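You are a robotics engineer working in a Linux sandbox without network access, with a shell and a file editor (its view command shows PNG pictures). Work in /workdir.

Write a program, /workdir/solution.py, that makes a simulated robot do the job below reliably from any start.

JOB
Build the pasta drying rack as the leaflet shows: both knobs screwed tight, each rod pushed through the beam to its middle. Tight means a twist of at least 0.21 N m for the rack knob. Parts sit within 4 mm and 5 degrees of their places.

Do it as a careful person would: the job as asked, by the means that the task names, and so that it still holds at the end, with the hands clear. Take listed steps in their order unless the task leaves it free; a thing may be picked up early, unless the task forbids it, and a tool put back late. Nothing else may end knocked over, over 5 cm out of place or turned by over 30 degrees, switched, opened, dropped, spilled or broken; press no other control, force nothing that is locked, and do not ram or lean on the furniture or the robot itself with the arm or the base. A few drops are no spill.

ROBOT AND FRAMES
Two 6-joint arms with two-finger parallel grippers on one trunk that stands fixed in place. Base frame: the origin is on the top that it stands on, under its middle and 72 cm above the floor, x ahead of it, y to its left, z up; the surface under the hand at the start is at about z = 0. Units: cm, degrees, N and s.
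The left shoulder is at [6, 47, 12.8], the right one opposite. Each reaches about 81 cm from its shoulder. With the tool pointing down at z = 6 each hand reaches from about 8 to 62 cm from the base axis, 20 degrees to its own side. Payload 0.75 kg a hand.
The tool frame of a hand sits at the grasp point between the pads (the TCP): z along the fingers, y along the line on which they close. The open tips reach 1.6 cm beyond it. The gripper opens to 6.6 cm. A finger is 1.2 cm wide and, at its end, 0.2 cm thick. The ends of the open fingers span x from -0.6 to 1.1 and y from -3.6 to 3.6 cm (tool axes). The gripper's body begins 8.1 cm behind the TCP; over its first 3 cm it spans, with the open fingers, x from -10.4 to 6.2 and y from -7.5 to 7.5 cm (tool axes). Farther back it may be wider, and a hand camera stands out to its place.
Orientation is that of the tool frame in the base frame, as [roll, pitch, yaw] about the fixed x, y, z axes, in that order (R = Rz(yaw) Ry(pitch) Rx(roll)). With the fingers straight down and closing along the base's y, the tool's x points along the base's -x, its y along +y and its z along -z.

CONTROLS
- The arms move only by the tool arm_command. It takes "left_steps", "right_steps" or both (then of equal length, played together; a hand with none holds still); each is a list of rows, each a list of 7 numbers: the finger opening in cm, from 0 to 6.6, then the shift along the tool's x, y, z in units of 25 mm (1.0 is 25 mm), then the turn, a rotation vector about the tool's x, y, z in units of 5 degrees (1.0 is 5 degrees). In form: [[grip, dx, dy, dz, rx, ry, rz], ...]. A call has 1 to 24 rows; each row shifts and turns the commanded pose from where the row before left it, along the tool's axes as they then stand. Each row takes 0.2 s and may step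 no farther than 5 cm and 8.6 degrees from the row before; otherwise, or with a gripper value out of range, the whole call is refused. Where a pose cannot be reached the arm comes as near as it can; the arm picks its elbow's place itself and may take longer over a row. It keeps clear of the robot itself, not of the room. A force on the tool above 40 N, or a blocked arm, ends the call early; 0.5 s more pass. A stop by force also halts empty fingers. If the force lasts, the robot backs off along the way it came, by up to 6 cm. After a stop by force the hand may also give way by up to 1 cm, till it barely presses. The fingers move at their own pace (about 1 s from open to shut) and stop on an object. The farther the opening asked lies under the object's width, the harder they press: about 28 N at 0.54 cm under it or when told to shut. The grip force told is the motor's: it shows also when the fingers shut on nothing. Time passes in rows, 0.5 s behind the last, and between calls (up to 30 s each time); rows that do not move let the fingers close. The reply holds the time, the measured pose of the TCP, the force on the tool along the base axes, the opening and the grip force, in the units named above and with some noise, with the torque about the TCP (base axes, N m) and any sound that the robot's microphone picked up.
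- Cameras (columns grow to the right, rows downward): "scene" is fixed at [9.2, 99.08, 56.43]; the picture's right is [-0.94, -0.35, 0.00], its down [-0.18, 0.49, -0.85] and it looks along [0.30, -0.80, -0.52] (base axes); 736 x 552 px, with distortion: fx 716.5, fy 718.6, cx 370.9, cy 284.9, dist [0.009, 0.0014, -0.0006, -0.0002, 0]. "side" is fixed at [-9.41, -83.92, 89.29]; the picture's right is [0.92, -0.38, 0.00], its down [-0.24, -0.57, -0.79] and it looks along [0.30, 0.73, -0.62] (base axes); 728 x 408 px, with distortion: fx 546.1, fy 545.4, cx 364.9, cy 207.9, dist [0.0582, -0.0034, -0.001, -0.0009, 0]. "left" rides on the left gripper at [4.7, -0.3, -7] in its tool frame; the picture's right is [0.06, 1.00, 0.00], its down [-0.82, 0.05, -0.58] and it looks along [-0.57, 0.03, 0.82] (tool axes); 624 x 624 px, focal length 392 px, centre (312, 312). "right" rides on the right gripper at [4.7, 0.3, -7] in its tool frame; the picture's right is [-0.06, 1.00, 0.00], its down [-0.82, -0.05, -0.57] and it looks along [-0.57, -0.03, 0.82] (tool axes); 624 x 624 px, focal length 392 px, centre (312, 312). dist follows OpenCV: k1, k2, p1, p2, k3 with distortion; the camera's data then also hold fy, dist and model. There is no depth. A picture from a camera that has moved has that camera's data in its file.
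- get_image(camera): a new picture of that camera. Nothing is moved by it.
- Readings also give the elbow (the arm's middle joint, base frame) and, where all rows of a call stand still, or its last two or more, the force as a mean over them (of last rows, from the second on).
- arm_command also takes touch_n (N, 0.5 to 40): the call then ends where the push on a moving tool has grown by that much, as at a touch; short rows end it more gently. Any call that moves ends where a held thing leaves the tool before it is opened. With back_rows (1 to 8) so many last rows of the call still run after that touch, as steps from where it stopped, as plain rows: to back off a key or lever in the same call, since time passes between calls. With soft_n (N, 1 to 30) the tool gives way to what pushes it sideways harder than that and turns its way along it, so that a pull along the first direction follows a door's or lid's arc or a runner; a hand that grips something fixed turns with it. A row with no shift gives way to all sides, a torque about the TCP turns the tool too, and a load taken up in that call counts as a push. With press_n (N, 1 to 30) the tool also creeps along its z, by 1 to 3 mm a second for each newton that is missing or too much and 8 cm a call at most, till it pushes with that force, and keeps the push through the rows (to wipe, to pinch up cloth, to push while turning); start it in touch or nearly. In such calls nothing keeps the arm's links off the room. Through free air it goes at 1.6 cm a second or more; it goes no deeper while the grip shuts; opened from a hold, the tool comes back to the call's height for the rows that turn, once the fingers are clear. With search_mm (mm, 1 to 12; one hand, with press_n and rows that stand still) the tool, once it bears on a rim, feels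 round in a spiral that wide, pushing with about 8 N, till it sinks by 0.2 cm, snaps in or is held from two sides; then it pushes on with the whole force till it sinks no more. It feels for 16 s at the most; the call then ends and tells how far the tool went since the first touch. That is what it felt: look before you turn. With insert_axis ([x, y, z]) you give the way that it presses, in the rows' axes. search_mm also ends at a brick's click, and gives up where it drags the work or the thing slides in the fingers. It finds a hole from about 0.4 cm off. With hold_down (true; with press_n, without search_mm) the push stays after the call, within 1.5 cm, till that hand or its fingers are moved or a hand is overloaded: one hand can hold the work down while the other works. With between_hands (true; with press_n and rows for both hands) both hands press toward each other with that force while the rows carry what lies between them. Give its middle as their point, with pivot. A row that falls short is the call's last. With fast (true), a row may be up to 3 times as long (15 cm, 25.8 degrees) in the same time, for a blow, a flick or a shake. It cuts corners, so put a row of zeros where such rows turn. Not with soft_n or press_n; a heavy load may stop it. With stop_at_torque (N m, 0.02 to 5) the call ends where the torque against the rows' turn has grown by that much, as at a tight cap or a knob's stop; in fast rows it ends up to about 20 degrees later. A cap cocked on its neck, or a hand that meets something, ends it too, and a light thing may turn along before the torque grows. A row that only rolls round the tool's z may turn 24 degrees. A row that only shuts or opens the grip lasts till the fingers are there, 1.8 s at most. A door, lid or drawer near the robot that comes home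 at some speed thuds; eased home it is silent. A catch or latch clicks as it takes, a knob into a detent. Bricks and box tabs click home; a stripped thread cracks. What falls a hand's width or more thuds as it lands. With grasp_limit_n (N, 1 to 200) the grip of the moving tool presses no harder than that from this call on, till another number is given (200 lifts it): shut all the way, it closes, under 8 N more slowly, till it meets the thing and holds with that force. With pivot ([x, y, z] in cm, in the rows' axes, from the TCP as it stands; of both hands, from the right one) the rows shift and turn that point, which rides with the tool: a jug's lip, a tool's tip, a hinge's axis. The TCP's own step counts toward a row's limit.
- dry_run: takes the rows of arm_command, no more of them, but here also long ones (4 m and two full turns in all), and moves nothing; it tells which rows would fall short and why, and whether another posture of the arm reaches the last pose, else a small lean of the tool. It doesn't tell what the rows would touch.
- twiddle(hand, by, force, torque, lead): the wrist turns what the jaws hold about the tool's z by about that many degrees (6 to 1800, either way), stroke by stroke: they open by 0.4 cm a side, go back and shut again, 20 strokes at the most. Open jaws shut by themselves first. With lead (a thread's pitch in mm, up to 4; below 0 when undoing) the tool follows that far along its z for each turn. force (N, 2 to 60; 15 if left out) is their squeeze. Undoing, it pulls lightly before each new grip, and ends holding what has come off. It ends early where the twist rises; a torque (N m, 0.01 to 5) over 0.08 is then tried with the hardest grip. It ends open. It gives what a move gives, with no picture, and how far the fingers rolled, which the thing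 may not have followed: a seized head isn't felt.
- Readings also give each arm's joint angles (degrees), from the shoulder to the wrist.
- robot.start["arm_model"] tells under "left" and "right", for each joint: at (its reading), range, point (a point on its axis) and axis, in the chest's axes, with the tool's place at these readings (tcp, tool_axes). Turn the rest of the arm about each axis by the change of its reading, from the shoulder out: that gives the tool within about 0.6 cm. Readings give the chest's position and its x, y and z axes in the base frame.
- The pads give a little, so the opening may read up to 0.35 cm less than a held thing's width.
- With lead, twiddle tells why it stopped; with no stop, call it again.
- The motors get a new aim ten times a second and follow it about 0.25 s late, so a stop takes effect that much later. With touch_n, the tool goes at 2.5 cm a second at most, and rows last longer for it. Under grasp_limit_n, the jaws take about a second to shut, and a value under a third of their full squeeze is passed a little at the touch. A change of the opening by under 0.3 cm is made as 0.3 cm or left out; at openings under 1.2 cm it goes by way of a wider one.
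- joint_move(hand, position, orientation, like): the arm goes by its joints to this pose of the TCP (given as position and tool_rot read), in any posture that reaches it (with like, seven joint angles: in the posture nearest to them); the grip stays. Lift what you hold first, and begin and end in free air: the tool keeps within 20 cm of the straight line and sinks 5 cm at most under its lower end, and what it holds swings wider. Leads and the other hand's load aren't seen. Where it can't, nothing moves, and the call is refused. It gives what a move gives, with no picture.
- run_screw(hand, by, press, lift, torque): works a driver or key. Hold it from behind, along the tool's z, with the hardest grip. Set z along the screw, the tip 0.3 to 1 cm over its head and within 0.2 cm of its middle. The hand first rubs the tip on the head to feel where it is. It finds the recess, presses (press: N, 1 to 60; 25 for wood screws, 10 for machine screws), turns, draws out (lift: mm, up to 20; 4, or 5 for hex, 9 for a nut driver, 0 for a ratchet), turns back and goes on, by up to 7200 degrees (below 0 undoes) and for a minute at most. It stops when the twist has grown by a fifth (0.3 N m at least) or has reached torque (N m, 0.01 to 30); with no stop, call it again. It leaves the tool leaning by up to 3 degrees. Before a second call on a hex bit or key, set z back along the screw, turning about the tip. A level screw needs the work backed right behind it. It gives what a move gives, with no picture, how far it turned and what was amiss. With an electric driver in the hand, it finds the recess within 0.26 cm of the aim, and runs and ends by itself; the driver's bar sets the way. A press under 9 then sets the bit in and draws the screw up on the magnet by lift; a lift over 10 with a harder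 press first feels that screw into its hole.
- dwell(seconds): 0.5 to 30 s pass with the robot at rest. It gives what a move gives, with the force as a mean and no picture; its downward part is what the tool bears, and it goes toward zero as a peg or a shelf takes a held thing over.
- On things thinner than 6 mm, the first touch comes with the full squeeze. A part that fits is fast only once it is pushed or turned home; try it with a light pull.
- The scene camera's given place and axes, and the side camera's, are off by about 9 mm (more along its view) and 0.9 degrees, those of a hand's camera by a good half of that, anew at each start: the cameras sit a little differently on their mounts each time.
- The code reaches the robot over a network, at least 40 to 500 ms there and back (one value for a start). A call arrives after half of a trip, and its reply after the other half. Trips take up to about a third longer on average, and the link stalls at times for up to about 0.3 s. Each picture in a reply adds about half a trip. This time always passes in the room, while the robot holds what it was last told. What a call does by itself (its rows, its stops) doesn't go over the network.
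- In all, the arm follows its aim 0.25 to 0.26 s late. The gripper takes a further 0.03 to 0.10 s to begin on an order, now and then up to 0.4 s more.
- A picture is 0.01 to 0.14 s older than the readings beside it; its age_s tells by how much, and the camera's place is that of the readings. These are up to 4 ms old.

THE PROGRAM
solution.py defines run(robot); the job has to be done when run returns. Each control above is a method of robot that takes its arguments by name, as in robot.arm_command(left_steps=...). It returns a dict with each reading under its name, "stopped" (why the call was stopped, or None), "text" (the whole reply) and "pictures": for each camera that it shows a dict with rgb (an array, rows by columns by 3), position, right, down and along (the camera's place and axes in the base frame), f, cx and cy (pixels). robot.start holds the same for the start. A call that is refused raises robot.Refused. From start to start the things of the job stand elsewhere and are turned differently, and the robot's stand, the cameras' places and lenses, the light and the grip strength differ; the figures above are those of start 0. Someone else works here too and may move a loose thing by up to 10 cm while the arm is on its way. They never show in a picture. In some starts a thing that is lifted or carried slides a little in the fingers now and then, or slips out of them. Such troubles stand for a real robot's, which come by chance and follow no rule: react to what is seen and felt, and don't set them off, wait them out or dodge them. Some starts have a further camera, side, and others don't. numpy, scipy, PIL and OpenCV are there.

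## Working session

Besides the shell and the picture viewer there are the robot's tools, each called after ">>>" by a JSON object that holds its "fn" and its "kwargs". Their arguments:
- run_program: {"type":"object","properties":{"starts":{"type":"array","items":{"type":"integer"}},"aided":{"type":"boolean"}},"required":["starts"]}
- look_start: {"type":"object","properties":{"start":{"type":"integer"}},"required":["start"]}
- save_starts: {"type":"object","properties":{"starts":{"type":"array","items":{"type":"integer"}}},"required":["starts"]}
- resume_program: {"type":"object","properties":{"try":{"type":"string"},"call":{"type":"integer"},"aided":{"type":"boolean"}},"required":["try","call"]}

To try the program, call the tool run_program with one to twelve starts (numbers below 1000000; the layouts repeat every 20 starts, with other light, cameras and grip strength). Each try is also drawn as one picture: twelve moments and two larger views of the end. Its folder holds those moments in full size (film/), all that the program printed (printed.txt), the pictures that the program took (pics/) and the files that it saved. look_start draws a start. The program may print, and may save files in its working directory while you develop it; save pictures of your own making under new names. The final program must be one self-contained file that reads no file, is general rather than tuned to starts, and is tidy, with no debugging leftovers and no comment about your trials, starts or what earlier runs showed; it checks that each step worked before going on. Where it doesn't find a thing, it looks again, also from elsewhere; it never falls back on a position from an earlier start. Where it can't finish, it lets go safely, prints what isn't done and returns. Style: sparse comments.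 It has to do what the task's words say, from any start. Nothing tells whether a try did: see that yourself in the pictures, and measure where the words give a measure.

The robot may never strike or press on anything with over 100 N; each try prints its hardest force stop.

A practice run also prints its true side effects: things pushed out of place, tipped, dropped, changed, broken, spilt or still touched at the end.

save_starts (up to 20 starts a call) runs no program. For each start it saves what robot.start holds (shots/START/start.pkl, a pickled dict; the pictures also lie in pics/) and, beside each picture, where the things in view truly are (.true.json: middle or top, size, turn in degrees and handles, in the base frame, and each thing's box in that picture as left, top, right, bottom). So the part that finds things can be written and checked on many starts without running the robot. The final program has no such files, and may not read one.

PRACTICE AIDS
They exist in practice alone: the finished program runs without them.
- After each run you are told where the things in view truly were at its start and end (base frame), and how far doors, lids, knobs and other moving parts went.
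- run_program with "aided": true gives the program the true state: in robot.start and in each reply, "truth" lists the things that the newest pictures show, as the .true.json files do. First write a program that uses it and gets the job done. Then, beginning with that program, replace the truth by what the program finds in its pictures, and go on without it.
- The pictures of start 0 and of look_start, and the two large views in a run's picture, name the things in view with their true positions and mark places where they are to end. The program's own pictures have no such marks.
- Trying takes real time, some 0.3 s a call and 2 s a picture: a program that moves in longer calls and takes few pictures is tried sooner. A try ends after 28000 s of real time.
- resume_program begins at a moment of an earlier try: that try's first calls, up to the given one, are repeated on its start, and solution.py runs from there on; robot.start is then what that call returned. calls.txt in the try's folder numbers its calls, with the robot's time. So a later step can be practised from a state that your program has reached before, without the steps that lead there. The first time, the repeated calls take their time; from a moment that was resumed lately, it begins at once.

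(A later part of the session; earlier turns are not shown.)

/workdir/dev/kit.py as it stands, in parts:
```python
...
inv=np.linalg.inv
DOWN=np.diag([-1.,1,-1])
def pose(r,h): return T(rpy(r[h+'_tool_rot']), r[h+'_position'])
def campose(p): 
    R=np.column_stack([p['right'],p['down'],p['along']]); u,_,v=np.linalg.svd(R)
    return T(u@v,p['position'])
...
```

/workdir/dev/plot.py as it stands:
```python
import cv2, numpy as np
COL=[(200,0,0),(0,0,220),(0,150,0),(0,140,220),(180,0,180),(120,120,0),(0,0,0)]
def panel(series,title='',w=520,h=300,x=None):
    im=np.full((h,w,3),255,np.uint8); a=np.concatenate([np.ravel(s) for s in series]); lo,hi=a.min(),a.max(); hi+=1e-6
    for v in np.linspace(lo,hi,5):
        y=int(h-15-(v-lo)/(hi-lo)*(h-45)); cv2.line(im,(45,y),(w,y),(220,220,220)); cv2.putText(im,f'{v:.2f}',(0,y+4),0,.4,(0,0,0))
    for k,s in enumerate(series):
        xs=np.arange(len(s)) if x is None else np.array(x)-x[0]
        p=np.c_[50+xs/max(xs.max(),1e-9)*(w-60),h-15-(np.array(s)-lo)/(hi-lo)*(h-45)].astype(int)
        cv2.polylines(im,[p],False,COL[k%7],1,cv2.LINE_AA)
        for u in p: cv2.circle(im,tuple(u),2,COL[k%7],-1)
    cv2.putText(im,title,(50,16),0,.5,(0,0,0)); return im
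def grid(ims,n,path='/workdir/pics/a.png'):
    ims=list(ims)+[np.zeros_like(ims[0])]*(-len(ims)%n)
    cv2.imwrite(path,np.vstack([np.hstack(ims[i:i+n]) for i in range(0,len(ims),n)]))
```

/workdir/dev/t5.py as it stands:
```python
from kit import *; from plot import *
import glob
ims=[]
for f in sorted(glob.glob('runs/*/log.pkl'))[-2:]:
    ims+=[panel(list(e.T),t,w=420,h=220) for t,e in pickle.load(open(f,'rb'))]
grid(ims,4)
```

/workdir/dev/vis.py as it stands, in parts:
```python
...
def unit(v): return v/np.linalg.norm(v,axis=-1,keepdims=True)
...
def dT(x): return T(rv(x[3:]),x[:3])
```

```bash
cd /workdir; python3 dev/t5.py
```

```text
(no output)
```

View /workdir/pics/a.png

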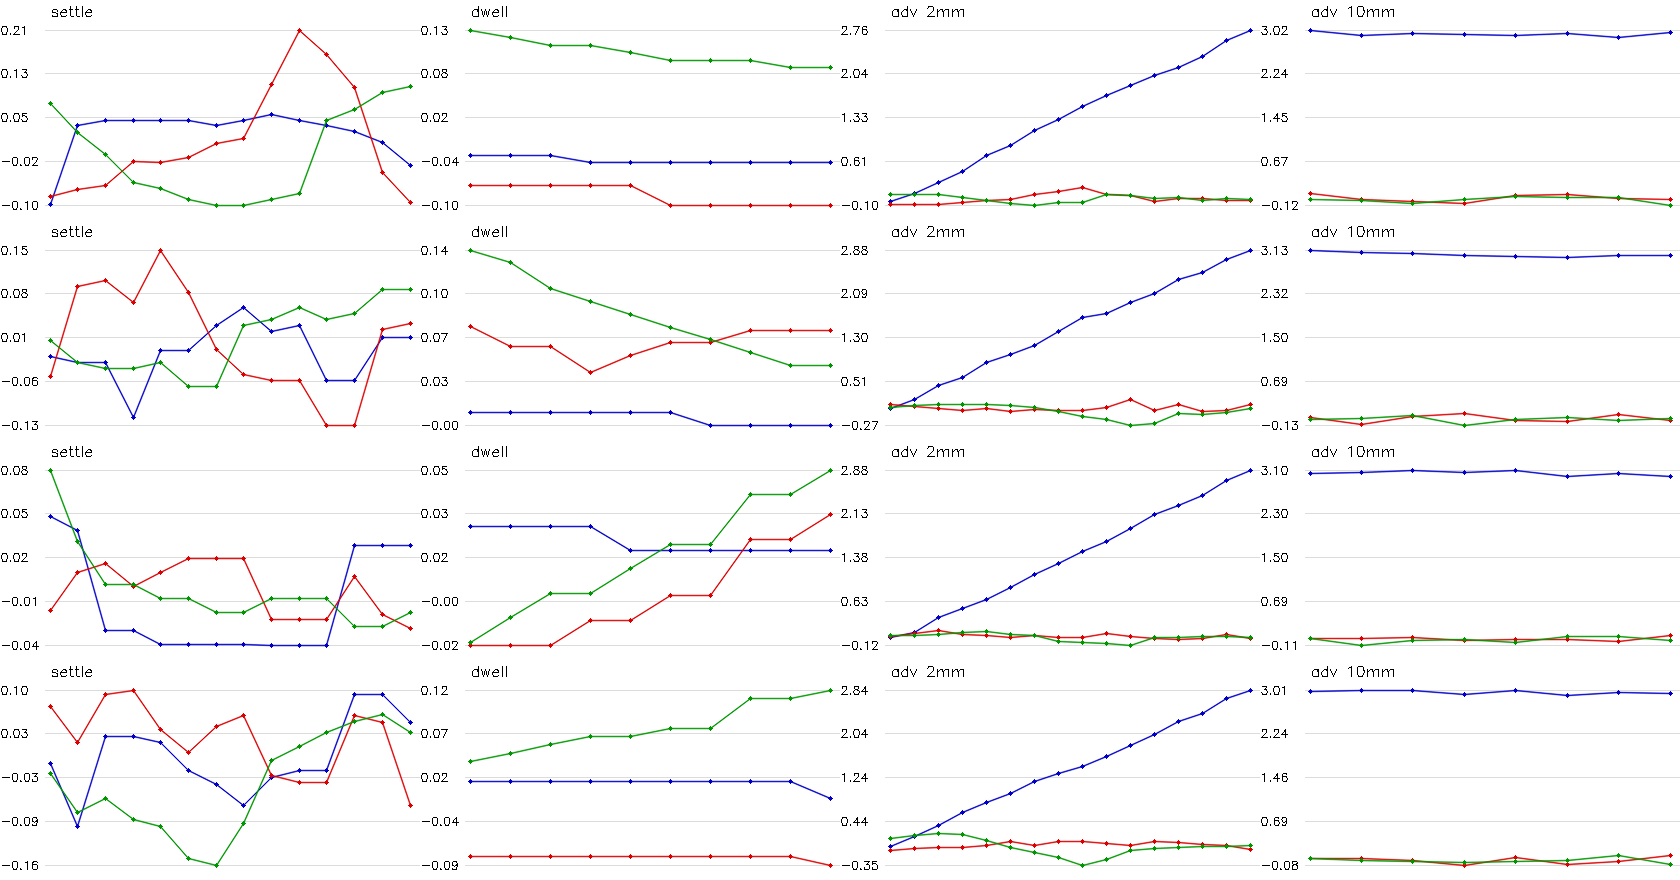

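```bash
cd /workdir; cat > dev/t6.py <<'EOF'
from vis import *
np.set_printoptions(suppress=True,linewidth=160,precision=2)
st=pickle.load(open('shots/0/start.pkl','rb'))
mount=inv(pose(st,'left'))@campose(st['pictures']['left'])@dT(np.array([0.37,0.42,-0.73,0.21,0.95,-1.37]))
print(mount)
def tri(obs,s):
    A=np.zeros((3,3));b=np.zeros(3)
    for w,u,v in obs:
        d=unit(mount[:3,:3]@np.array([(u-311.5)/392,(v-311.5)/392,1])); o=mount[:3,3]-[0,s*w/2,0]
        M=np.eye(3)-np.outer(d,d);A+=M;b+=M@o
    return np.linalg.solve(A,b)
print('L A',tri([(6.6,163,220),(3,235,226),(2.2,250.5,227),(1,274,228),(0,293,229)],-1))
print('L B',tri([(6.6,167,256),(3,237,260),(2.2,251,260),(1,272,262)],-1))
print('R A',tri([(6.6,424,238),(3,355,233),(2.2,339,232),(1,315,230),(0,296,229)],1))
print('R B',tri([(6.6,415,271),(3,348,266),(2.2,334,265),(1,312,262)],1))
print('L C',tri([(3,128,608),(2.2,157,608),(1,198,606)],-1))
print('R C',tri([(6.6,522,612),(3,410,610),(2.2,384,610),(1,342,610)],1))
ims=[cv2.imread('shots/0/pics/000_left.png')]+[cv2.imread(f'runs/002_start0/pics/{n}_left.png') for n in ['002','004','006','009']]
for im,w in zip(ims,[6.6,3,2.2,1,0]):
    g=cv2.GaussianBlur(im,(0,0),.7).astype(float).mean(2)
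    out=[]
    for row in (300,340,400,460,520):
        d=np.diff(np.log(g[row]+10)); mid=int(293-(row-229)*.062)
        out.append((row,[int(i) for i in range(1,622) if abs(d[i])>0.08 and abs(d[i])>=abs(d[i-1]) and abs(d[i])>abs(d[i+1])]))
    print(w,[(r,a[0],a[-1]) for r,a in out if a])
EOF
python3 dev/t6.py
```

```text
[[ 0.09 -0.82 -0.57  4.83]
 [ 1.    0.07  0.05  0.08]
 [ 0.   -0.57  0.82 -7.79]
 [ 0.    0.    0.    1.  ]]
L A [ 0.75 -0.03  1.69]
L B [-0.21 -0.02  1.62]
R A [0.87 0.03 1.54]
R B [-0.06  0.01  1.53]
L C [-2.19 -0.47 -5.56]
R C [-2.14  0.69 -5.5 ]
6.6 [(300, 93, 604), (340, 28, 490), (400, 71, 557), (460, 41, 581), (520, 11, 611)]
3 [(300, 38, 511), (340, 156, 518), (400, 24, 542), (460, 27, 541), (520, 4, 607)]
2.2 [(300, 93, 489), (340, 43, 476), (400, 23, 494), (460, 26, 493), (520, 60, 558)]
1 [(300, 124, 478), (340, 120, 610), (400, 103, 360), (460, 134, 420), (520, 18, 616)]
0 [(300, 155, 478), (340, 196, 549), (400, 182, 575), (460, 199, 576), (520, 106, 591)]
```

```bash
cd /workdir; mkdir -p src; cat > src/a_geometry.py <<'EOF'
"""Builds the pasta drying rack: posts, beam, knobs, rods. Lengths in cm, angles in degrees."""
import itertools

import cv2
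import numpy as np
from scipy.optimize import least_squares
from scipy.spatial.transform import Rotation

X, Y, Z = np.eye(3)
DOWN = np.diag([-1.0, 1.0, -1.0])
inv = np.linalg.inv
norm = np.linalg.norm


class Trouble(Exception):
    """A step did not work and may be tried again."""


def unit(v):
    return v / np.maximum(norm(v, axis=-1, keepdims=True), 1e-9)


def rot(vector):
    return cv2.Rodrigues(np.radians(np.asarray(vector, float)))[0]


def turn_of(R):
    return Rotation.from_matrix(R).as_rotvec(degrees=True)


def pose(R=None, p=(0, 0, 0)):
    M = np.eye(4)
    M[:3, :3] = np.eye(3) if R is None else R
    M[:3, 3] = p
    return M


def shift(*p):
    return pose(None, np.ravel(p))


def twist(x):
    return pose(rot(x[3:]), x[:3])


def untwist(M):
    return np.r_[M[:3, 3], turn_of(M[:3, :3])]


def apply(M, P):
    return np.asarray(P) @ M[:3, :3].T + M[:3, 3]


def blend(A, B, s):
    return pose(rot(s * turn_of(B[:3, :3] @ A[:3, :3].T)) @ A[:3, :3], A[:3, 3] + s * (B - A)[:3, 3])


def square(R):
    u, _, v = np.linalg.svd(R)
    return u @ v


def heading(v):
    return np.degrees(np.arctan2(v[1], v[0]))


def angle(a, b):
    return np.degrees(np.arctan2(norm(np.cross(a, b)), np.dot(a, b)))


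def spin(axis, degrees):
    """Rotation matrices about a base axis, for an array of angles."""
    a = np.radians(degrees)
    i, j = (axis + 1) % 3, (axis + 2) % 3
    R = np.zeros(np.shape(a) + (3, 3))
    R[..., axis, axis] = 1
    R[..., i, i] = R[..., j, j] = np.cos(a)
    R[..., j, i] = np.sin(a)
    R[..., i, j] = -np.sin(a)
    return R
EOF
cat > src/b_shapes.py <<'EOF'


# Outlines. A row holds: point, tangent, the normals of the two faces that meet, rounding, kind.

WOOD, SOCKET, HOLE, ROUND, RIM, STEEL = range(6)


def edge(a, b, rounding, n1, n2, kind, step=0.4):
    count = max(4, int(norm(b - a) / step))
    points = a + np.outer((np.arange(count) + 0.5) / count, b - a)
    return np.hstack([points, np.tile(np.r_[unit(b - a), n1, n2, rounding, kind], (count, 1))])


def box_outline(size, rounding, centre=(0, 0, 0)):
    half, axes, rows = np.array(size) / 2 - rounding, np.eye(3), []
    for k, s, t in itertools.product(range(3), (-1, 1), (-1, 1)):
        n1, n2 = s * axes[k - 1], t * axes[k - 2]
        middle, along = centre + half * (n1 + n2), half * axes[k]
        rows.append(edge(middle - along, middle + along, rounding, n1, n2, WOOD, 0.4 if half[k] > 3 else 0.2))
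    return np.vstack(rows)


def socket_outline(centre):
    rows = []
    for n in (X, -X, Y, -Y):
        middle, along = centre - n * 1.33 - Z * 0.2, np.cross(n, Z) * 0.9
        rows.append(edge(middle - along, middle + along, 0.2, Z, n, SOCKET, 0.15))
    return np.vstack(rows)


def ring(centre, axis, radius, kind, rounding=0.0, count=16):
    u = unit(np.cross(axis, [0.3, 0.5, 0.8]))
    a = np.arange(count) * 2 * np.pi / count
    out = np.outer(np.cos(a), u) + np.outer(np.sin(a), np.cross(axis, u))
    return np.hstack([centre + radius * out, np.cross(axis, out), np.tile(axis, (count, 1)),
                      -out if kind == HOLE else out, np.tile([rounding, kind], (count, 1))])


def cylinder_outline(a, b, radius, kind, step=0.4):
    return np.vstack([edge(a, b, radius, 0 * X, 0 * X, kind, step), edge(b, a, radius, 0 * X, 0 * X, kind, step)])


def contour(rows, eye):
    """The outline's points as seen from eye, their outward normals, and which of them show."""
    point, tangent, n1, n2, rounding, kind = rows[:, :3], rows[:, 3:6], rows[:, 6:9], rows[:, 9:12], rows[:, 12], rows[:, 13]
    sight = unit(eye - point)
    out = unit(np.cross(tangent, sight))
    out[np.sum(out * (n2 + n1 * (kind != HOLE)[:, None]), 1) < 0] *= -1
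    face1, face2 = np.sum(sight * n1, 1), np.sum(sight * n2, 1)
    shows = (np.sum(out * n1, 1) > -0.01) & (np.sum(out * n2, 1) > -0.01)
    shows = np.where(kind == HOLE, face1 > 0.72, shows)
    shows &= (kind != SOCKET) | (face1 > 0.3) & (face2 < -0.1)
    return point + rounding[:, None] * out, out, shows


SOCKET_Y, SOCKET_DEPTH = 14.0, 2.0
POST_LENGTH, STUD_LENGTH = 22.0, 3.9
HOLE_YS = 3.6 * np.arange(-3, 4)
ROD_LENGTH = 24.0

SIZES = {"base": (11, 32, 2.6), "beam": (2.8, 32, 2.8), "post": (2.2, 2.2, POST_LENGTH),
         "rod": (ROD_LENGTH, 1, 1), "knob": (3, 3, 2.4)}
OUTLINES = {
    "base": np.vstack([box_outline(SIZES["base"], 0.4)] +
                      [socket_outline(s * SOCKET_Y * Y + 1.3 * Z) for s in (-1, 1)]),
    "beam": np.vstack([box_outline(SIZES["beam"], 0.2)] +
                      [ring(s * SOCKET_Y * Y + 1.29 * n, n, 0.365, HOLE) for s in (-1, 1) for n in (Z, -Z)] +
                      [ring(y * Y + 1.285 * n, n, 0.535, HOLE) for y in HOLE_YS for n in (X, -X)]),
    "post": box_outline(SIZES["post"], 0.15),
    "rod": np.vstack([cylinder_outline(-11.8 * X, 11.8 * X, 0.5, ROUND)] +
                     [ring(11.9 * n, n, 0.4, RIM, 0.1) for n in (X, -X)]),
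}


class Part:
    """A rigid part: lying in the room, or held, when its place is kept in the tool's frame."""

    def __init__(self, kind, place):
        self.kind, self.place, self.holder = kind, place, None
        self.half = np.array(SIZES[kind]) / 2
        self.outline = OUTLINES.get(kind)

    @property
    def pose(self):
        return self.holder.tool @ self.place if self.holder else self.place

    @pose.setter
    def pose(self, M):
        self.place = inv(self.holder.tool) @ M if self.holder else M

    def hand_to(self, arm):
        M = self.pose
        self.holder = arm
        self.pose = M

    def hides(self, eye, points):
        """Which of the points lie behind this part."""
        back = inv(self.pose)
        eye, ray = apply(back, eye), apply(back, points) - apply(back, eye)
        ray[np.abs(ray) < 1e-9] = 1e-9
        t = (np.array([-1, 1])[:, None, None] * (self.half + 0.1) - eye) / ray
        enter, leave = t.min(0).max(1), t.max(0).min(1)
        return (enter < leave) & (leave > 0) & (enter < 1 - 0.3 / norm(ray, axis=1))
EOF
cat > src/c_vision.py <<'EOF'


# Seeing

# One finger as the hand camera sees it, in the tool's frame with y counted from its pad.
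FINGER = np.array([[0.8, 0, 1.65], [-0.2, 0, 1.65], [-2.2, 0.5, -5.5], [-2.2, 0.5, -9],
                   [-2.2, 12, -9], [1.3, 12, -3.0], [1.3, 3.6, -3.0], [0.8, 0.2, 1.65]])


def sample(image, pixels):
    pixels = pixels.astype(np.float32)
    return cv2.remap(image, pixels[..., 0], pixels[..., 1], cv2.INTER_LINEAR)


class View:
    """One picture of a hand camera."""

    def __init__(self, arm, picture):
        self.arm, self.joints, self.rgb = arm, arm.read_joints, picture["rgb"]
        axes = square(np.column_stack([picture["right"], picture["down"], picture["along"]]))
        self.read_pose = pose(axes, picture["position"])
        self.pose = arm.camera_pose(self)
        self.focus, self.centre = picture["f"], np.array([picture["cx"], picture["cy"]]) - 0.5
        red, green, blue = cv2.split(cv2.GaussianBlur(self.rgb.astype(np.float32), (0, 0), 0.7))
        self.grey = (red + green + blue) / 3
        self.chroma = (red - blue) / (red + blue + 20)
        self.red = (red - green) / (red + green + 20)
        glare = np.clip((red - 225) / 25, 0, 1)
        self.wood = np.clip((self.chroma - 0.07) / 0.16 + 0.7 * glare, 0, 1)
        self.warmth = red - blue + 25 * glare
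        self.free = self.clear_of_fingers(arm)

    def clear_of_fingers(self, arm):
        free = np.ones(self.grey.shape, np.uint8)
        for side in (-1, 1):
            corners = self.project(apply(arm.tool, (FINGER + Y * arm.width / 2) * [1, side, 1]))
            cv2.fillPoly(free, [corners.round().astype(np.int32)], 0)
        margin = 9 if arm.calibrated else 41
        return cv2.erode(free, np.ones((margin, margin), np.uint8)).astype(np.float32)

    def pixels(self, P):
        return self.focus * P[..., :2] / np.maximum(P[..., 2:], 0.5) + self.centre

    def project(self, points):
        return self.pixels(apply(inv(self.pose), points))

    def rays(self, pixels):
        flat = (np.asarray(pixels, float) - self.centre) / self.focus
        return unit(np.concatenate([flat, np.ones_like(flat[..., :1])], -1) @ self.pose[:3, :3].T)

    def seek(self, pixels, normals, kinds, reach):
        """Offsets along the normals to the picture's edges; where one was found; where one could be."""
        offsets = np.arange(-reach - 3, reach + 3.01, 0.5)
        grid = pixels[:, None] + normals[:, None] * offsets[:, None]
        across = normals[:, None, ::-1] * [1, -1]

        def fall(image, span, scale=lambda p: p):
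            profile = scale(sum(sample(image, grid + k * across) for k in (-1, 0, 1)) / 3)
            return np.pad(profile[:, :-2 * span] - profile[:, 2 * span:], ((0, 0), (span, span)))

        dark = np.isin(kinds, (SOCKET, HOLE))[:, None]
        coarse = np.where(dark, 1.5 * fall(self.grey, 3, lambda p: np.log(p + 20)), fall(self.wood, 3))
        fine = np.where(dark, fall(self.grey, 2), fall(self.warmth, 2))
        free = sample(self.free, grid) > 0.99
        free = np.pad(free[:, :-12] & free[:, 6:-6] & free[:, 12:], ((0, 0), (6, 6)))
        rows = np.arange(len(pixels))
        k = np.argmax(coarse * free * np.exp(-0.5 * (offsets / (0.8 * reach)) ** 2), 1)
        open_view = free[:, len(offsets) // 2]
        found = open_view & free[rows, k] & (coarse[rows, k] > 0.2)
        k = np.argmax(np.where(np.abs(np.arange(len(offsets)) - k[:, None]) <= 3, fine, -1e9), 1)
        k = np.clip(k, 1, len(offsets) - 2)
        before, peak, after = (fine[rows, k + d] for d in (-1, 0, 1))
        found &= (peak > before) & (peak >= after)
        return offsets[k] + 0.25 * (before - after) / np.where(found, before - 2 * peak + after, -1), found, open_view

    def edges_of(self, part, others, reach):
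        """The part's outline rows that should show, with the edge points and normals found for them."""
        M = inv(self.pose) @ part.pose
        points, out, shows = contour(part.outline, inv(M)[:3, 3])
        P = apply(M, points)
        shows &= (P[:, 2] > 2) & np.all(np.abs(self.pixels(P) - self.centre) < self.centre - 3, 1)
        for other in others:
            if other is not part:
                shows &= ~other.hides(self.pose[:3, 3], apply(part.pose, points))
        rows, P, out = part.outline[shows], P[shows], out[shows] @ M[:3, :3].T
        if not len(rows):
            return rows, P[:, :2], P[:, :2], 0
        pixels = self.pixels(P)
        normals = unit(self.pixels(P + 0.01 * rows[:, 3:6] @ M[:3, :3].T) - pixels)[:, ::-1] * [1, -1]
        normals[np.sum((self.pixels(P + 0.01 * out) - pixels) * normals, 1) < 0] *= -1
        offsets, found, open_view = self.seek(pixels, normals, rows[:, 13], reach)
        return rows[found], (pixels + normals * offsets[:, None])[found], normals[found], open_view.sum()


def misfit(view, part, rows, targets, normals):
    """Distances of the outline from its edge points, and their slopes for a twist of part and camera."""
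    M = inv(view.pose) @ part.pose
    points = contour(rows, inv(M)[:3, 3])[0]
    P = apply(M, points)
    depth = np.maximum(P[:, 2:], 0.5)
    slope = view.focus / depth * np.c_[normals, -np.sum(normals * P[:, :2] / depth, 1)]
    local = slope @ M[:3, :3]
    return (np.sum((view.pixels(P) - targets) * normals, 1),
            np.c_[local, np.radians(np.cross(points, local))], -np.c_[slope, np.radians(np.cross(P, slope))])


FIXED = (1e-4,) * 6
STEADY = (0.04,) * 3 + (0.06,) * 3


class Fit:
    """Moves parts and cameras, each within its spread, till the outlines lie on the pictures' edges."""

    def __init__(self, views, spreads, others=(), camera=STEADY, reaches=(12, 8, 5, 3, 3)):
        parts = list(spreads)
        things = parts + list(views)
        priors = [thing.pose for thing in things]
        weights = 1 / np.square(np.concatenate([spreads[p] for p in parts] + [camera] * len(views)))
        for reach in reaches:
            found = {(i, j): view.edges_of(part, [*parts, *others], reach)
                     for i, part in enumerate(parts) for j, view in enumerate(views, len(parts))}
            for scale in np.array([0.8, 0.4, 0.25, 0.17]) * reach:
                drift = np.concatenate([untwist(inv(prior) @ thing.pose) for prior, thing in zip(priors, things)])
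                hessian, gradient = np.diag(weights), weights * drift
                self.matched, self.expected = {p: [] for p in parts}, dict.fromkeys(parts, 0)
                for (i, j), (rows, targets, normals, expected) in found.items():
                    error, *slopes = misfit(things[j], parts[i], rows, targets, normals)
                    slopes, block = np.hstack(slopes), np.r_[6 * i:6 * i + 6, 6 * j:6 * j + 6]
                    weight = 1 / (1 + (error / scale) ** 2) ** 2 / (1 + scale ** 2)
                    hessian[np.ix_(block, block)] += slopes.T @ (slopes * weight[:, None])
                    gradient[block] += slopes.T @ (weight * error)
                    self.matched[parts[i]].append(rows[np.abs(error) < 1.0])
                    self.expected[parts[i]] += expected
                for thing, x in zip(things, np.linalg.solve(hessian, -gradient).reshape(-1, 6)):
                    thing.pose = thing.pose @ twist(x)
        self.matched = {p: np.vstack(rows) for p, rows in self.matched.items()}
        covariance = inv(hessian)
        self.covariance = {thing: covariance[6 * i:6 * i + 6, 6 * i:6 * i + 6] for i, thing in enumerate(things)}

    def share(self, part):
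        return len(self.matched[part]) / max(self.expected[part], 30)

    def doubt(self, part):
        return np.sqrt(np.diag(self.covariance[part]))
EOF
cat > src/d_arm.py <<'EOF'


# Arms

class Arm:
    """One arm. Poses are true poses: the readings corrected by the joints' biases, found by calibration."""

    def __init__(self, cell, name):
        self.cell, self.name = cell, name
        model = cell.robot.start["arm_model"][name]
        self.used = [0, 1, 3, 4, 5, 6]
        shoulder, elbow, wrist = np.array(model["point"])[[1, 3, 5]]
        self.shoulder = shoulder + cell.robot.start["chest position"]
        self.lengths = norm([elbow - shoulder, wrist - elbow, model["tcp"] - wrist], axis=1)
        self.signs = np.array([model["axis"][0][2], 1, 1] * 2).round()
        self.signs[5] = self.signs[0]
        self.limits = np.array(model["range"])[self.used]
        upper = rot(-Z * self.signs[0] * model["at"][0]) @ (elbow - shoulder)
        self.crook = np.degrees(np.arctan2(upper[0], upper[2])) - model["at"][1]
        self.bias, self.mount, self.calibrated = np.zeros(6), np.eye(4), False
        self.grip = min(6.6, cell.reading[name + "_width"])
        self.refresh()

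    def refresh(self):
        reading = self.cell.reading
        self.read_joints = np.array(reading[self.name + "_joint angles"])[self.used] * self.signs
        self.read_tool = pose(Rotation.from_euler("xyz", reading[self.name + "_tool_rot"], degrees=True).as_matrix(),
                              reading[self.name + "_position"])
        self.width = reading[self.name + "_width"]
        self.force = np.array(reading[self.name + "_force"])
        self.joints = self.read_joints + self.bias
        self.tool = self.correction(self.read_joints) @ self.read_tool

    def links(self, q):
        """Elbow, wrist and tool pose, for one posture or an array of them."""
        q = np.moveaxis(np.asarray(q, float), -1, 0)
        plane = spin(2, q[0])
        elbow = self.shoulder + self.lengths[0] * (plane @ spin(1, q[1] + self.crook))[..., 2]
        fore = plane @ spin(1, q[1] + q[2])
        wrist = elbow + self.lengths[1] * fore[..., 2]
        tool = np.zeros(wrist.shape[:-1] + (4, 4))
        tool[..., :3, :3] = fore @ spin(2, q[3]) @ spin(1, q[4]) @ spin(2, q[5])
        tool[..., :3, 3] = wrist + self.lengths[2] * tool[..., :3, 2]
        tool[..., 3, 3] = 1
        return elbow, wrist, tool

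    def tool_at(self, q):
        return self.links(q)[2]

    def posture(self, tool):
        """The joint angles for a tool pose, elbow up and wrist bent; None where it is out of reach."""
        upper, fore, hand = self.lengths
        wrist = tool[:3, 3] - hand * tool[:3, 2] - self.shoulder
        far = norm(wrist)
        if not 12 < far < upper + fore - 0.2:
            return None
        lean = angle(Z, wrist) - np.degrees(np.arccos((upper ** 2 + far ** 2 - fore ** 2) / (2 * upper * far)))
        bend = 180 - np.degrees(np.arccos((upper ** 2 + fore ** 2 - far ** 2) / (2 * upper * fore)))
        R = (spin(2, heading(wrist)) @ spin(1, lean + bend)).T @ tool[:3, :3]
        q = np.array([heading(wrist), lean - self.crook, bend + self.crook,
                      heading(R[:, 2]), angle(Z, R[:, 2]), heading([-R[2, 0], R[2, 1]])])
        return q if self.slack(q) > 0 else None

    def slack(self, q):
        """Degrees from the nearest joint limit, or from a straight wrist or elbow."""
        q = q - self.bias
        return min(np.min(q - self.limits[:, 0]) - 3, np.min(self.limits[:, 1] - q) - 3, q[..., 4].min() - 14,
                   q[..., 2].min() - self.crook - 10)

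    def correction(self, read_joints, bias=None):
        true, read = self.tool_at([read_joints + (self.bias if bias is None else bias), read_joints])
        return true @ inv(read)

    def camera_pose(self, view):
        return self.correction(view.joints) @ view.read_pose @ self.mount

    def look(self):
        return View(self, self.cell.robot.get_image(camera=self.name)["pictures"][self.name])

    def rows_through(self, tools):
        """Command rows that lead from the present pose through the given ones."""
        rows, last = [], self.read_tool
        for tool in tools:
            q = self.posture(tool)
            goal = inv(self.correction(self.read_joints if q is None else q - self.bias)) @ tool
            x = untwist(inv(last) @ goal)
            count = int(max(norm(x[:3]) / 4.9, norm(x[3:]) / 8.5)) + 1
            for after in [blend(last, goal, (k + 1) / count) for k in range(count)]:
                x = untwist(inv(last) @ after)
                rows.append([self.grip, *x[:3] / 2.5, *x[3:] / 5])
                last = after
        return rows

    def send(self, rows, **options):
        for first in range(0, len(rows), 24):
            steps = np.round(rows[first:first + 24], 4).tolist()
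            stopped = self.cell.call("arm_command", **{self.name + "_steps": steps}, **options)["stopped"]
            if stopped:
                return stopped
        return None

    def move(self, goal, speed=2.0, **options):
        """Straight to a pose, by at most speed cm a row."""
        x = untwist(inv(self.tool) @ goal)
        count = int(max(norm(x[:3]) / speed, norm(x[3:]) / (3 * speed))) + 1
        return self.send(self.rows_through([blend(self.tool, goal, (k + 1) / count) for k in range(count)]), **options)

    def follow(self, path):
        """Along straight lines in joint space."""
        tools = []
        for a, b in zip([self.joints] + path, path):
            ends = self.tool_at(np.linspace(a, b, 9))
            count = int(max(np.abs(b - a).max() / 6, norm(np.diff(ends[:, :3, 3], axis=0), axis=1).sum() / 3)) + 2
            s = np.arange(1, count + 1) / count
            tools += list(self.tool_at(a + np.outer(s - 0.1 * np.sin(2 * np.pi * s), b - a)))
        return self.send(self.rows_through(tools))

    def settle(self, goal, point=(0, 0, 0), within=0.08, tries=10):
        """Nudges the hand till a point of the tool's frame is where it would be at the goal."""
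        for _ in range(tries):
            miss = apply(goal, point) - apply(self.tool, point)
            askew = turn_of(goal[:3, :3] @ self.tool[:3, :3].T)
            if norm(miss) < within and norm(askew) < 0.6:
                return True
            R = rot(askew * (0.7 if norm(askew) > 0.3 else 0)) @ self.tool[:3, :3]
            self.move(pose(R, apply(self.tool, point) + 0.8 * miss - R @ point))
        return False

    def jaws(self, opening, **options):
        self.grip = opening
        self.send([[opening, 0, 0, 0, 0, 0, 0]], **options)


def calibrate(arms, sightings, base):
    """Joint biases, camera mounts and the base's place, from where the cameras stood relative to the base."""
    start = base.pose

    def unpack(x):
        return {arm: x[3 + 12 * i:15 + 12 * i] for i, arm in enumerate(arms)}, start @ twist([x[0], x[1], 0, 0, 0, x[2]])

    def residuals(x):
        own, place = unpack(x)
        out = [x / np.r_[20, 20, 40, ([2.5] * 6 + [0.5] * 6) * len(arms)]]
        for view, seen, whiten in sightings:
            a = own[view.arm]
            camera = view.arm.correction(view.joints, a[:6]) @ view.read_pose @ twist(a[6:])
            out.append(whiten @ untwist(inv(place @ seen) @ camera))
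        return np.concatenate(out)

    guess = np.concatenate([np.zeros(3)] + [np.r_[arm.bias, untwist(arm.mount)] for arm in arms])
    result = least_squares(residuals, guess, loss="soft_l1", f_scale=2.0, x_scale="jac", max_nfev=40)
    own, base.pose = unpack(result.x)
    for arm, a in own.items():
        arm.bias, arm.mount = a[:6], twist(a[6:])
        arm.refresh()
    return norm(result.fun[len(guess):].reshape(-1, 6), axis=1)
EOF
cat > dev/lab.py <<'EOF'
import glob, pickle, os
exec(''.join(open(f).read() for f in sorted(glob.glob('/workdir/src/[a-d]_*.py'))))
np.set_printoptions(suppress=True,linewidth=160,precision=2)
class Cell:
    def __init__(s,robot):
        s.robot=robot; s.reading=robot.start; s.arms=[]
        s.left=Arm(s,'left'); s.right=Arm(s,'right'); s.arms=[s.left,s.right]
    def call(s,name,**kw):
        s.reading=getattr(s.robot,name)(**kw)
        if s.reading['stopped']: print('STOPPED',s.reading['stopped'])
        for a in s.arms: a.refresh()
        return s.reading
CAM=np.array([4.7,0,-7])
def aimed(target,dist,yaw,pitch,roll=0,off=15):
    R=rot([0,0,yaw])@rot([0,pitch,0])@rot([roll,0,0])@DOWN
    return pose(R,np.array(target)-dist*R@rot(-off*Y)@Z-R@CAM)
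def overlay(view,parts,name=None,mask=True):
    im=view.rgb[:,:,::-1].copy()
    if mask: im[cv2.morphologyEx(view.free,cv2.MORPH_GRADIENT,np.ones((2,2)))>0]=(255,0,255)
    for p in parts:
        P,_,ok=contour(p.outline,apply(inv(p.pose),view.pose[:3,3])); W=apply(p.pose,P[ok])
        W=W[apply(inv(view.pose),W)[:,2]>1]
        for u in view.project(W): cv2.circle(im,tuple(int(a) for a in np.clip(u*16,-1e5,1e5)),10,(0,255,0),-1,cv2.LINE_AA,4)
    if name: cv2.imwrite(name,im)
    return im
def truth(r,name): return [t for t in r['truth'] if name in t['name']]
def calib(c,base):
    S=[]
    def sight(arm,tool):
        q=arm.posture(tool)
        if q is None: print('unreachable'); return
        arm.follow([q]); arm.move(tool); v=arm.look()
        best=None; P0=v.pose
        for dx,dy in [(0,0)]+([] if sum(s[0].arm is arm for s in S)>1 else list(itertools.product((-3,0,3),(-3,0,3)))):
            v.pose=P0@twist([0,0,0,dx,dy,0])
            f=Fit([v],{base:FIXED},camera=(1,1,1,3,3,3),reaches=(24,16,10,6,3,3))
            if best is None or f.share(base)>best[0]: best=(f.share(base),v.pose,f.covariance[v])
        sh,v.pose,cov=best
        print(arm.name,'share %.2f'%sh,untwist(inv(P0)@v.pose),np.sqrt(np.diag(cov)))
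        if sh>0.5:
            S.append((v,inv(base.pose)@v.pose,np.linalg.cholesky(inv(cov+np.diag(np.square(STEADY)))).T))
            c.res=calibrate(c.arms,S,base)
    B=base.pose[:3,3]+1.3*Z
    for yaw,pitch,roll,d in [(0,0,0,32),(0,-30,0,30),(-45,15,0,30),(-90,-20,0,32),(0,-10,-25,24),(30,10,15,24)]:
        sight(c.left,aimed(B,d,yaw,pitch,roll))
    c.left.follow([c.left.posture(pose(DOWN,[28,45,28]))])
    for yaw,pitch,roll,d in [(0,0,25,32),(30,-30,20,30),(90,-30,0,32),(60,-10,0,30),(90,-50,0,28),(0,-10,45,28)]:
        sight(c.right,aimed(B-5*Y,d,yaw,pitch,roll))
    print(c.res)
    for a in c.arms: a.calibrated=True; print(a.name,a.bias,untwist(a.mount))
    print('base',untwist(base.pose))
    return S
EOF
cat > solution.py <<'EOF'
import sys; sys.path.insert(0,'/workdir/dev')
from lab import *
def run(robot):
    c=Cell(robot); t=truth(robot.start,'rack base')[0]
    base=Part('base',pose(rot(Z*((t['yaw']+180)%180-90)),t['centre']))
    c.right.follow([c.right.posture(pose(DOWN,[28,-20,22]))])
    S=calib(c,base)
    pickle.dump(([(a.bias,a.mount) for a in c.arms],base.pose),open('cal.pkl','wb'))
    L,R=c.arms
    R.follow([R.posture(pose(rot([0,0,90])@rot([0,-50,0])@DOWN,[32,-5,25]))])
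    L.follow([L.posture(pose(DOWN,[32,28,14]))])
    for k,(yaw,w) in enumerate([(0,6.6),(-90,6.6),(-90,1.0)]):
        L.jaws(w); L.follow([L.posture(pose(rot(Z*yaw)@DOWN,[32,28,14]))])
        v=R.look(); im=overlay(v,[base])
        for x in range(-14,9,2):
            for z in range(-20,3,2):
                u=v.project(apply(L.tool,[x,0,z] if yaw==0 else [0,x,z])); cv2.circle(im,tuple(int(a) for a in u),1+(x%10==0 and z%10==0)*2,(0,255,255),-1)
        cv2.imwrite(f'g{k}.png',im); overlay(L.look(),[base],f'h{k}.png')
EOF
```

```text
(no output)
```

>>> {"fn": "run_program", "kwargs": {"starts": [0], "aided": true}}

```text
start 0: the program ran to its end; ended at 79 s after 49 calls; force stops 0; side effects: none; picture: runs/006_start0/film.png
truly, at the start (base frame, cm): drying rack base middle [34.4, 22.9, 1.3], turned -83.0 degrees; drilled beam middle [48.3, 23.4, 1.4], turned -91.0 degrees; rack post middle [39.4, 53.5, 1.1], turned -108.0 degrees; rack post middle [35.2, 44.5, 1.1], turned -93.0 degrees; drying rod middle [36.2, -1.1, 1.7], turned -94.0 degrees; drying rod middle [35.2, -5.0, 1.7], turned -94.0 degrees; drying rod middle [35.4, -9.1, 1.7], turned -94.0 degrees; drying rod middle [35.5, -13.1, 1.7], turned -94.0 degrees; drying rod middle [34.5, -17.0, 1.7], turned -94.0 degrees; drying rod middle [34.4, -21.0, 1.7], turned -94.0 degrees; drying rod middle [33.5, -25.0, 1.7], turned -94.0 degrees; rack knob middle [17.8, 19.3, 1.2], turned 52.0 degrees; rack knob middle [14.2, 33.3, 1.2], turned 30.0 degrees; rod rest middle [35.0, -13.1, 1.0], turned -94.0 degrees; press barrel middle [32.0, -34.5, 4.8], turned -90.0 degrees; bronze pasta die middle [23.5, -34.0, 0.8], turned 0.0 degrees
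truly, at the end (base frame, cm): drying rack base middle [34.4, 22.9, 1.3], turned -83.0 degrees; drilled beam middle [48.3, 23.4, 1.4], turned -91.0 degrees; rack post middle [39.4, 53.5, 1.1], turned -108.0 degrees; rack post middle [35.2, 44.5, 1.1], turned -93.0 degrees; drying rod middle [36.2, -1.1, 1.7], turned -94.0 degrees; drying rod middle [35.2, -5.0, 1.7], turned -94.0 degrees; drying rod middle [35.4, -9.1, 1.7], turned -94.0 degrees; drying rod middle [35.5, -13.1, 1.7], turned -94.0 degrees; drying rod middle [34.5, -17.0, 1.7], turned -94.0 degrees; drying rod middle [34.4, -21.0, 1.7], turned -94.0 degrees; drying rod middle [33.5, -25.0, 1.7], turned -94.0 degrees; rack knob middle [17.8, 19.3, 1.2], turned 52.0 degrees; rack knob middle [14.2, 33.3, 1.2], turned 30.0 degrees; rod rest middle [35.0, -13.1, 1.0], turned -94.0 degrees; drying rack leaflet middle [65.9, 21.9, 11.8], turned -89.0 degrees; press barrel middle [32.0, -34.5, 4.8], turned -90.0 degrees
left share 1.00 [ 0.05 -0.25 -0.85 -2.61  0.19 -1.99] [0.17 0.18 0.08 0.33 0.21 0.12]
left share 1.00 [ 0.75 -0.26 -0.45  0.21 -1.45 -0.48] [0.18 0.09 0.03 0.17 0.24 0.11]
left share 1.00 [0.08 0.41 0.15 0.11 0.37 0.06] [0.3  0.33 0.1  0.58 0.51 0.19]
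left share 1.00 [-0.01  0.13  0.06  0.16 -0.03 -0.03] [0.31 0.21 0.15 0.29 0.37 0.52]
left share 1.00 [-0.08  0.02  0.01 -0.05  0.07  0.1 ] [0.1  0.1  0.03 0.23 0.17 0.13]
left share 1.00 [ 0.08 -0.26 -0.13 -0.75  0.01 -0.26] [0.12 0.33 0.11 0.74 0.19 0.28]
right share 0.99 [-0.29 -0.11  0.72 -1.56  0.9  -0.98] [0.15 0.18 0.06 0.32 0.25 0.09]
right share 0.94 [-0.47  0.27  0.35  0.15  0.18 -0.03] [0.09 0.15 0.04 0.25 0.15 0.15]
right share 0.91 [0.03 0.47 0.32 0.34 0.23 0.51] [0.22 0.12 0.03 0.19 0.23 0.48]
unreachable
right share 0.80 [-0.03 -0.01 -0.14 -0.18 -0.23 -0.5 ] [0.08 0.05 0.02 0.11 0.05 0.36]
right share 0.83 [-0.08  0.16  0.11  0.27 -0.06  0.32] [0.18 0.15 0.06 0.26 0.37 0.16]
[0.88 1.09 0.79 0.5  1.09 1.8  2.23 1.78 1.94 1.62 1.92]
left [-0.77 -0.16  0.1   1.42 -2.44 -2.36] [ 0.44  0.35 -0.67  0.16  0.1  -0.07]
right [ 0.32  0.02  0.09 -1.58 -1.11 -0.52] [-0.77 -0.12  0.14  0.43 -0.16 -0.07]
base [35.1  22.75  1.3   0.    0.    7.08]
```

```bash
cd /workdir; cat > dev/m.py <<'EOF'
import sys,cv2,numpy as np
from plot import grid
n=int(sys.argv[1]); sc=float(sys.argv[2])
ims=[cv2.imread(f) for f in sys.argv[3:]]
h,w=int(ims[0].shape[0]*sc),int(ims[0].shape[1]*sc)
ims=[cv2.resize(i,(w,h),interpolation=cv2.INTER_AREA if sc<1 else cv2.INTER_CUBIC) for i in ims]
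for i,f in zip(ims,sys.argv[3:]): cv2.putText(i,f.split('/')[-1][:-4],(4,h-8),0,.5,(255,255,0),1,cv2.LINE_AA)
grid(ims,n)
EOF
python3 dev/m.py 3 0.9 runs/006_start0/g?.png runs/006_start0/h?.png
```

```text
(no output)
```

View /workdir/pics/a.png

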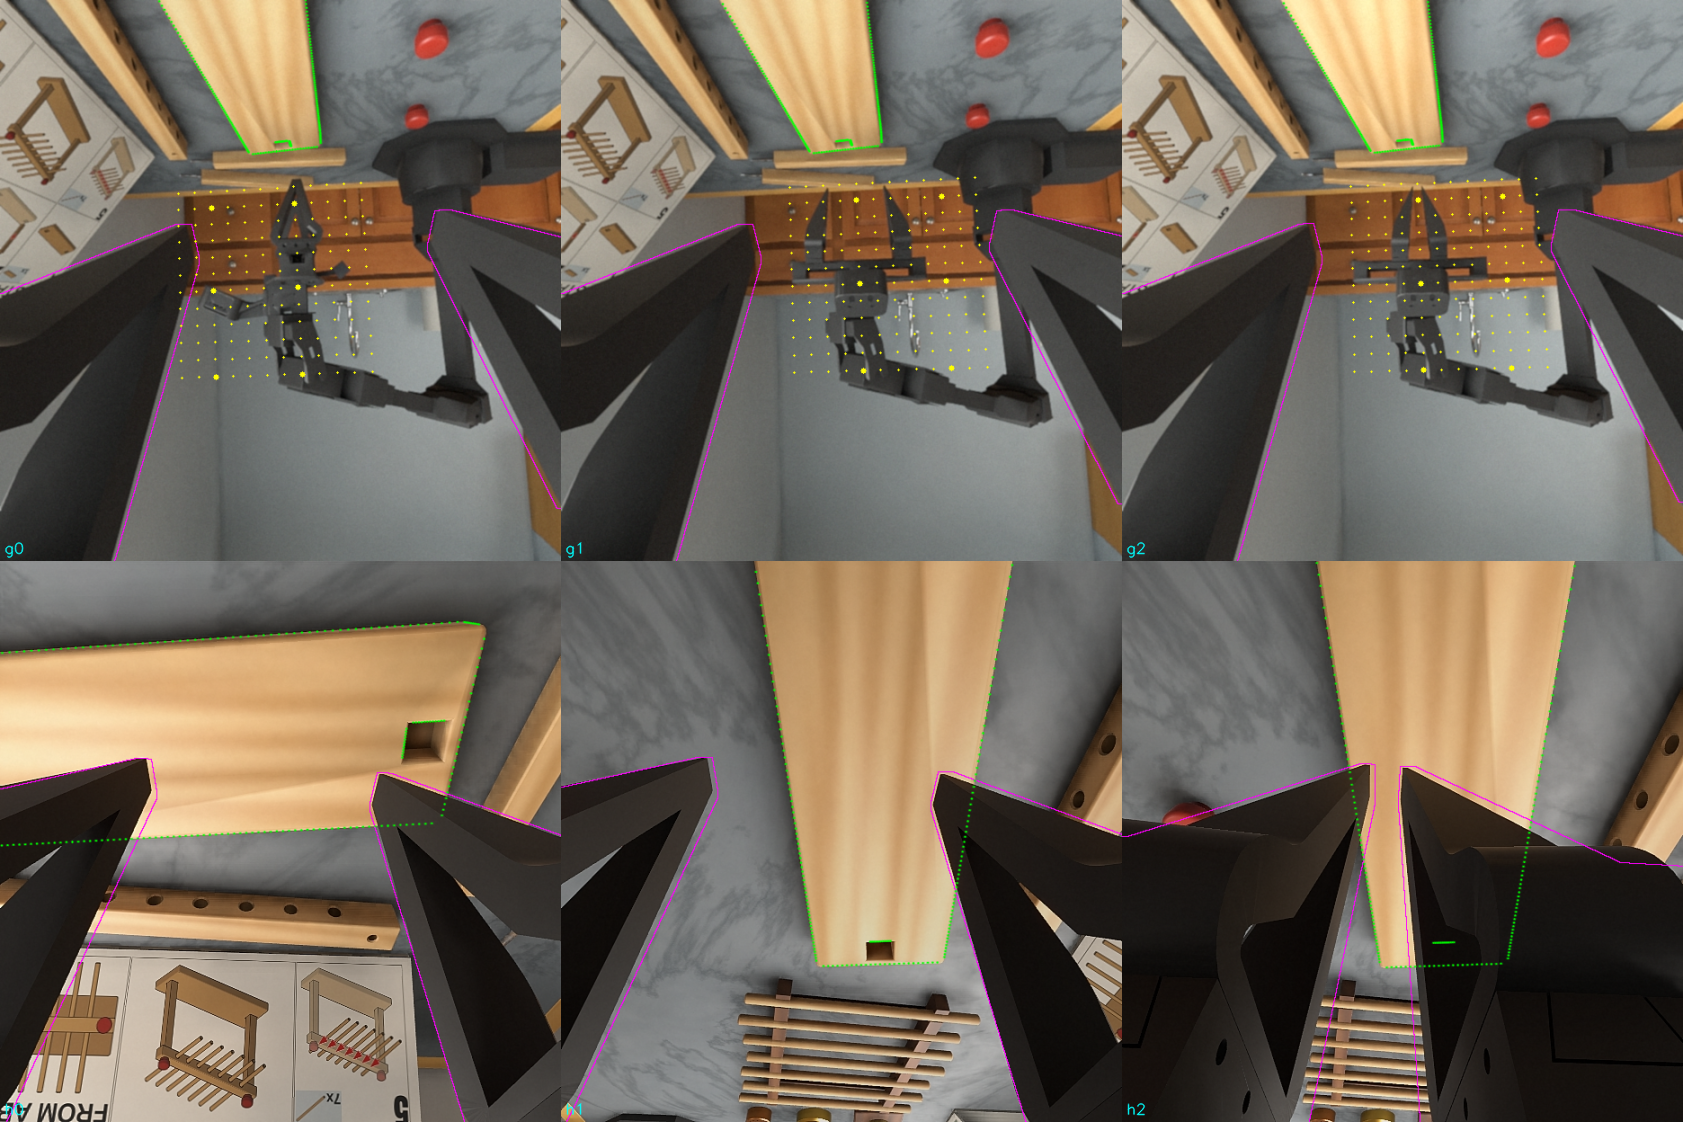

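```bash
cd /workdir; sed -i 's/\[-2.2, 12, -9\], \[1.3, 12, -3.0\], \[1.3, 3.6, -3.0\]/[-2.2, 12, -9], [1.4, 12, -2.4], [1.4, 3.0, -2.4]/' src/c_vision.py
cat >> dev/lab.py <<'EOF'
def loadcal(c,f):
    cal,B=pickle.load(open(f,'rb'))
    for a,(b,m) in zip(c.arms,cal): a.bias,a.mount,a.calibrated=b,m,True; a.refresh()
    return Part('base',B)
def goto(a,tool):
    q=a.posture(tool); assert q is not None, 'unreachable'
    a.follow([q]); a.move(tool)
FREE=(1,1,1,8,8,8)
def tr(c,cam,*names):
    r=c.robot.get_image(camera=cam)
    for n in names:
        for t in truth(r,n): print('   truth',t['name'],t['centre'],t['yaw'],t['tilt'],t['foot_top_z'])
    return r['pictures'][cam]
def rd(c,a,tag=''):
    print(tag,'tcp',a.tool[:3,3],'F',a.force,'tq',c.reading[a.name+'_wrist_torque'],'w',a.width,c.reading[a.name+'_grasp_force'],[l for l in c.reading['text'].split('\n') if not l.startswith(('left','right','t:','chest'))])
EOF
cat > solution.py <<'EOF'
import sys; sys.path.insert(0,'/workdir/dev')
from lab import *
def run(robot):
    c=Cell(robot); base=loadcal(c,'/workdir/runs/006_start0/cal.pkl'); L,R=c.arms
    goto(R,pose(rot([0,0,70])@rot([0,-50,0])@DOWN,[26,-14,20]))
    for n,(p,yaw,side) in enumerate([([35.2,44.5],-3,-1),([39.4,53.5],-18,1)]):
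        post=Part('post',pose(rot(Z*yaw)@rot(Y*90),[p[0]+.6,p[1],1.1])@shift(0,0,-1.95))
        L.jaws(5); goto(L,aimed(post.pose[:3,3],26,yaw,0)); v=L.look()
        f=Fit([v],{post:(.02,1,1,5,.1,.1)},[base],reaches=(20,12,8,5,3,3)); print('post',f.share(post),f.doubt(post),post.pose[:3,3])
        G=post.pose@shift(0,0,3)@pose(rot(-90*Y)@rot(15*Y)@DOWN); G[2,3]=2.0
        goto(L,shift(0,0,6)@G); L.move(G,1.0); print(L.settle(G)); rd(c,L,'at grasp')
        L.jaws(0); rd(c,L,'shut'); post.hand_to(L); print('in hand',untwist(post.place))
        v=L.look(); f=Fit([v],{post:FREE},[base],FIXED); print('fit',f.share(post),f.doubt(post),untwist(post.place)); overlay(v,[post,base],f'a{n}.png')
        L.move(shift(0,0,14)@L.tool)
        v=L.look(); f=Fit([v],{post:FREE},[],FIXED); print('fit',f.share(post),f.doubt(post),untwist(post.place))
        seat=base.pose@pose(rot(-90*Z),[0,side*14,1.3+11])
        goto(L,shift(0,0,3)@seat@inv(post.place))
        v=L.look(); f=Fit([v],{post:FREE},[],FIXED); print('fit',f.share(post),f.doubt(post),untwist(post.place)); overlay(v,[post,base],f'b{n}.png')
        foot=apply(post.place,-11*Z)
        def rel(tag): 
            E=inv(seat)@post.pose; print(tag,'foot',apply(E,-11*Z)+11*Z,turn_of(E[:3,:3]),'F',L.force)
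        G=shift(0,0,.5)@seat@inv(post.place); L.move(G,.5); L.settle(G,foot); rel('above')
        v=View(R,tr(c,'right','post','base')); overlay(v,[post,base],f'c{n}.png')
        for k in range(9):
            d=apply(seat,-11*Z)-apply(post.pose,-11*Z); d*=0.5 if k<3 else 0; d[2]=-.4
            L.move(shift(d)@L.tool,.2); rel(k); 
            t=[l for l in c.reading['text'].split('\n') if not l.startswith(('left','right','t:','chest'))]
            if t: print(t)
            if L.force[2]>22: break
        v=L.look(); f=Fit([v],{post:FREE},[],FIXED); print('fit',f.share(post),f.doubt(post),untwist(post.place)); rel('seen')
        tr(c,'right','post','base')
        L.jaws(5); post.hand_to(None); L.move(L.tool@shift(0,0,-5))
        v=View(R,tr(c,'right','post','base')); f=Fit([v],{post:FREE},[base]); rel('released');  overlay(v,[post,base],f'd{n}.png')
        L.move(shift(0,0,10)@L.tool)
EOF
```

```text
(no output)
```

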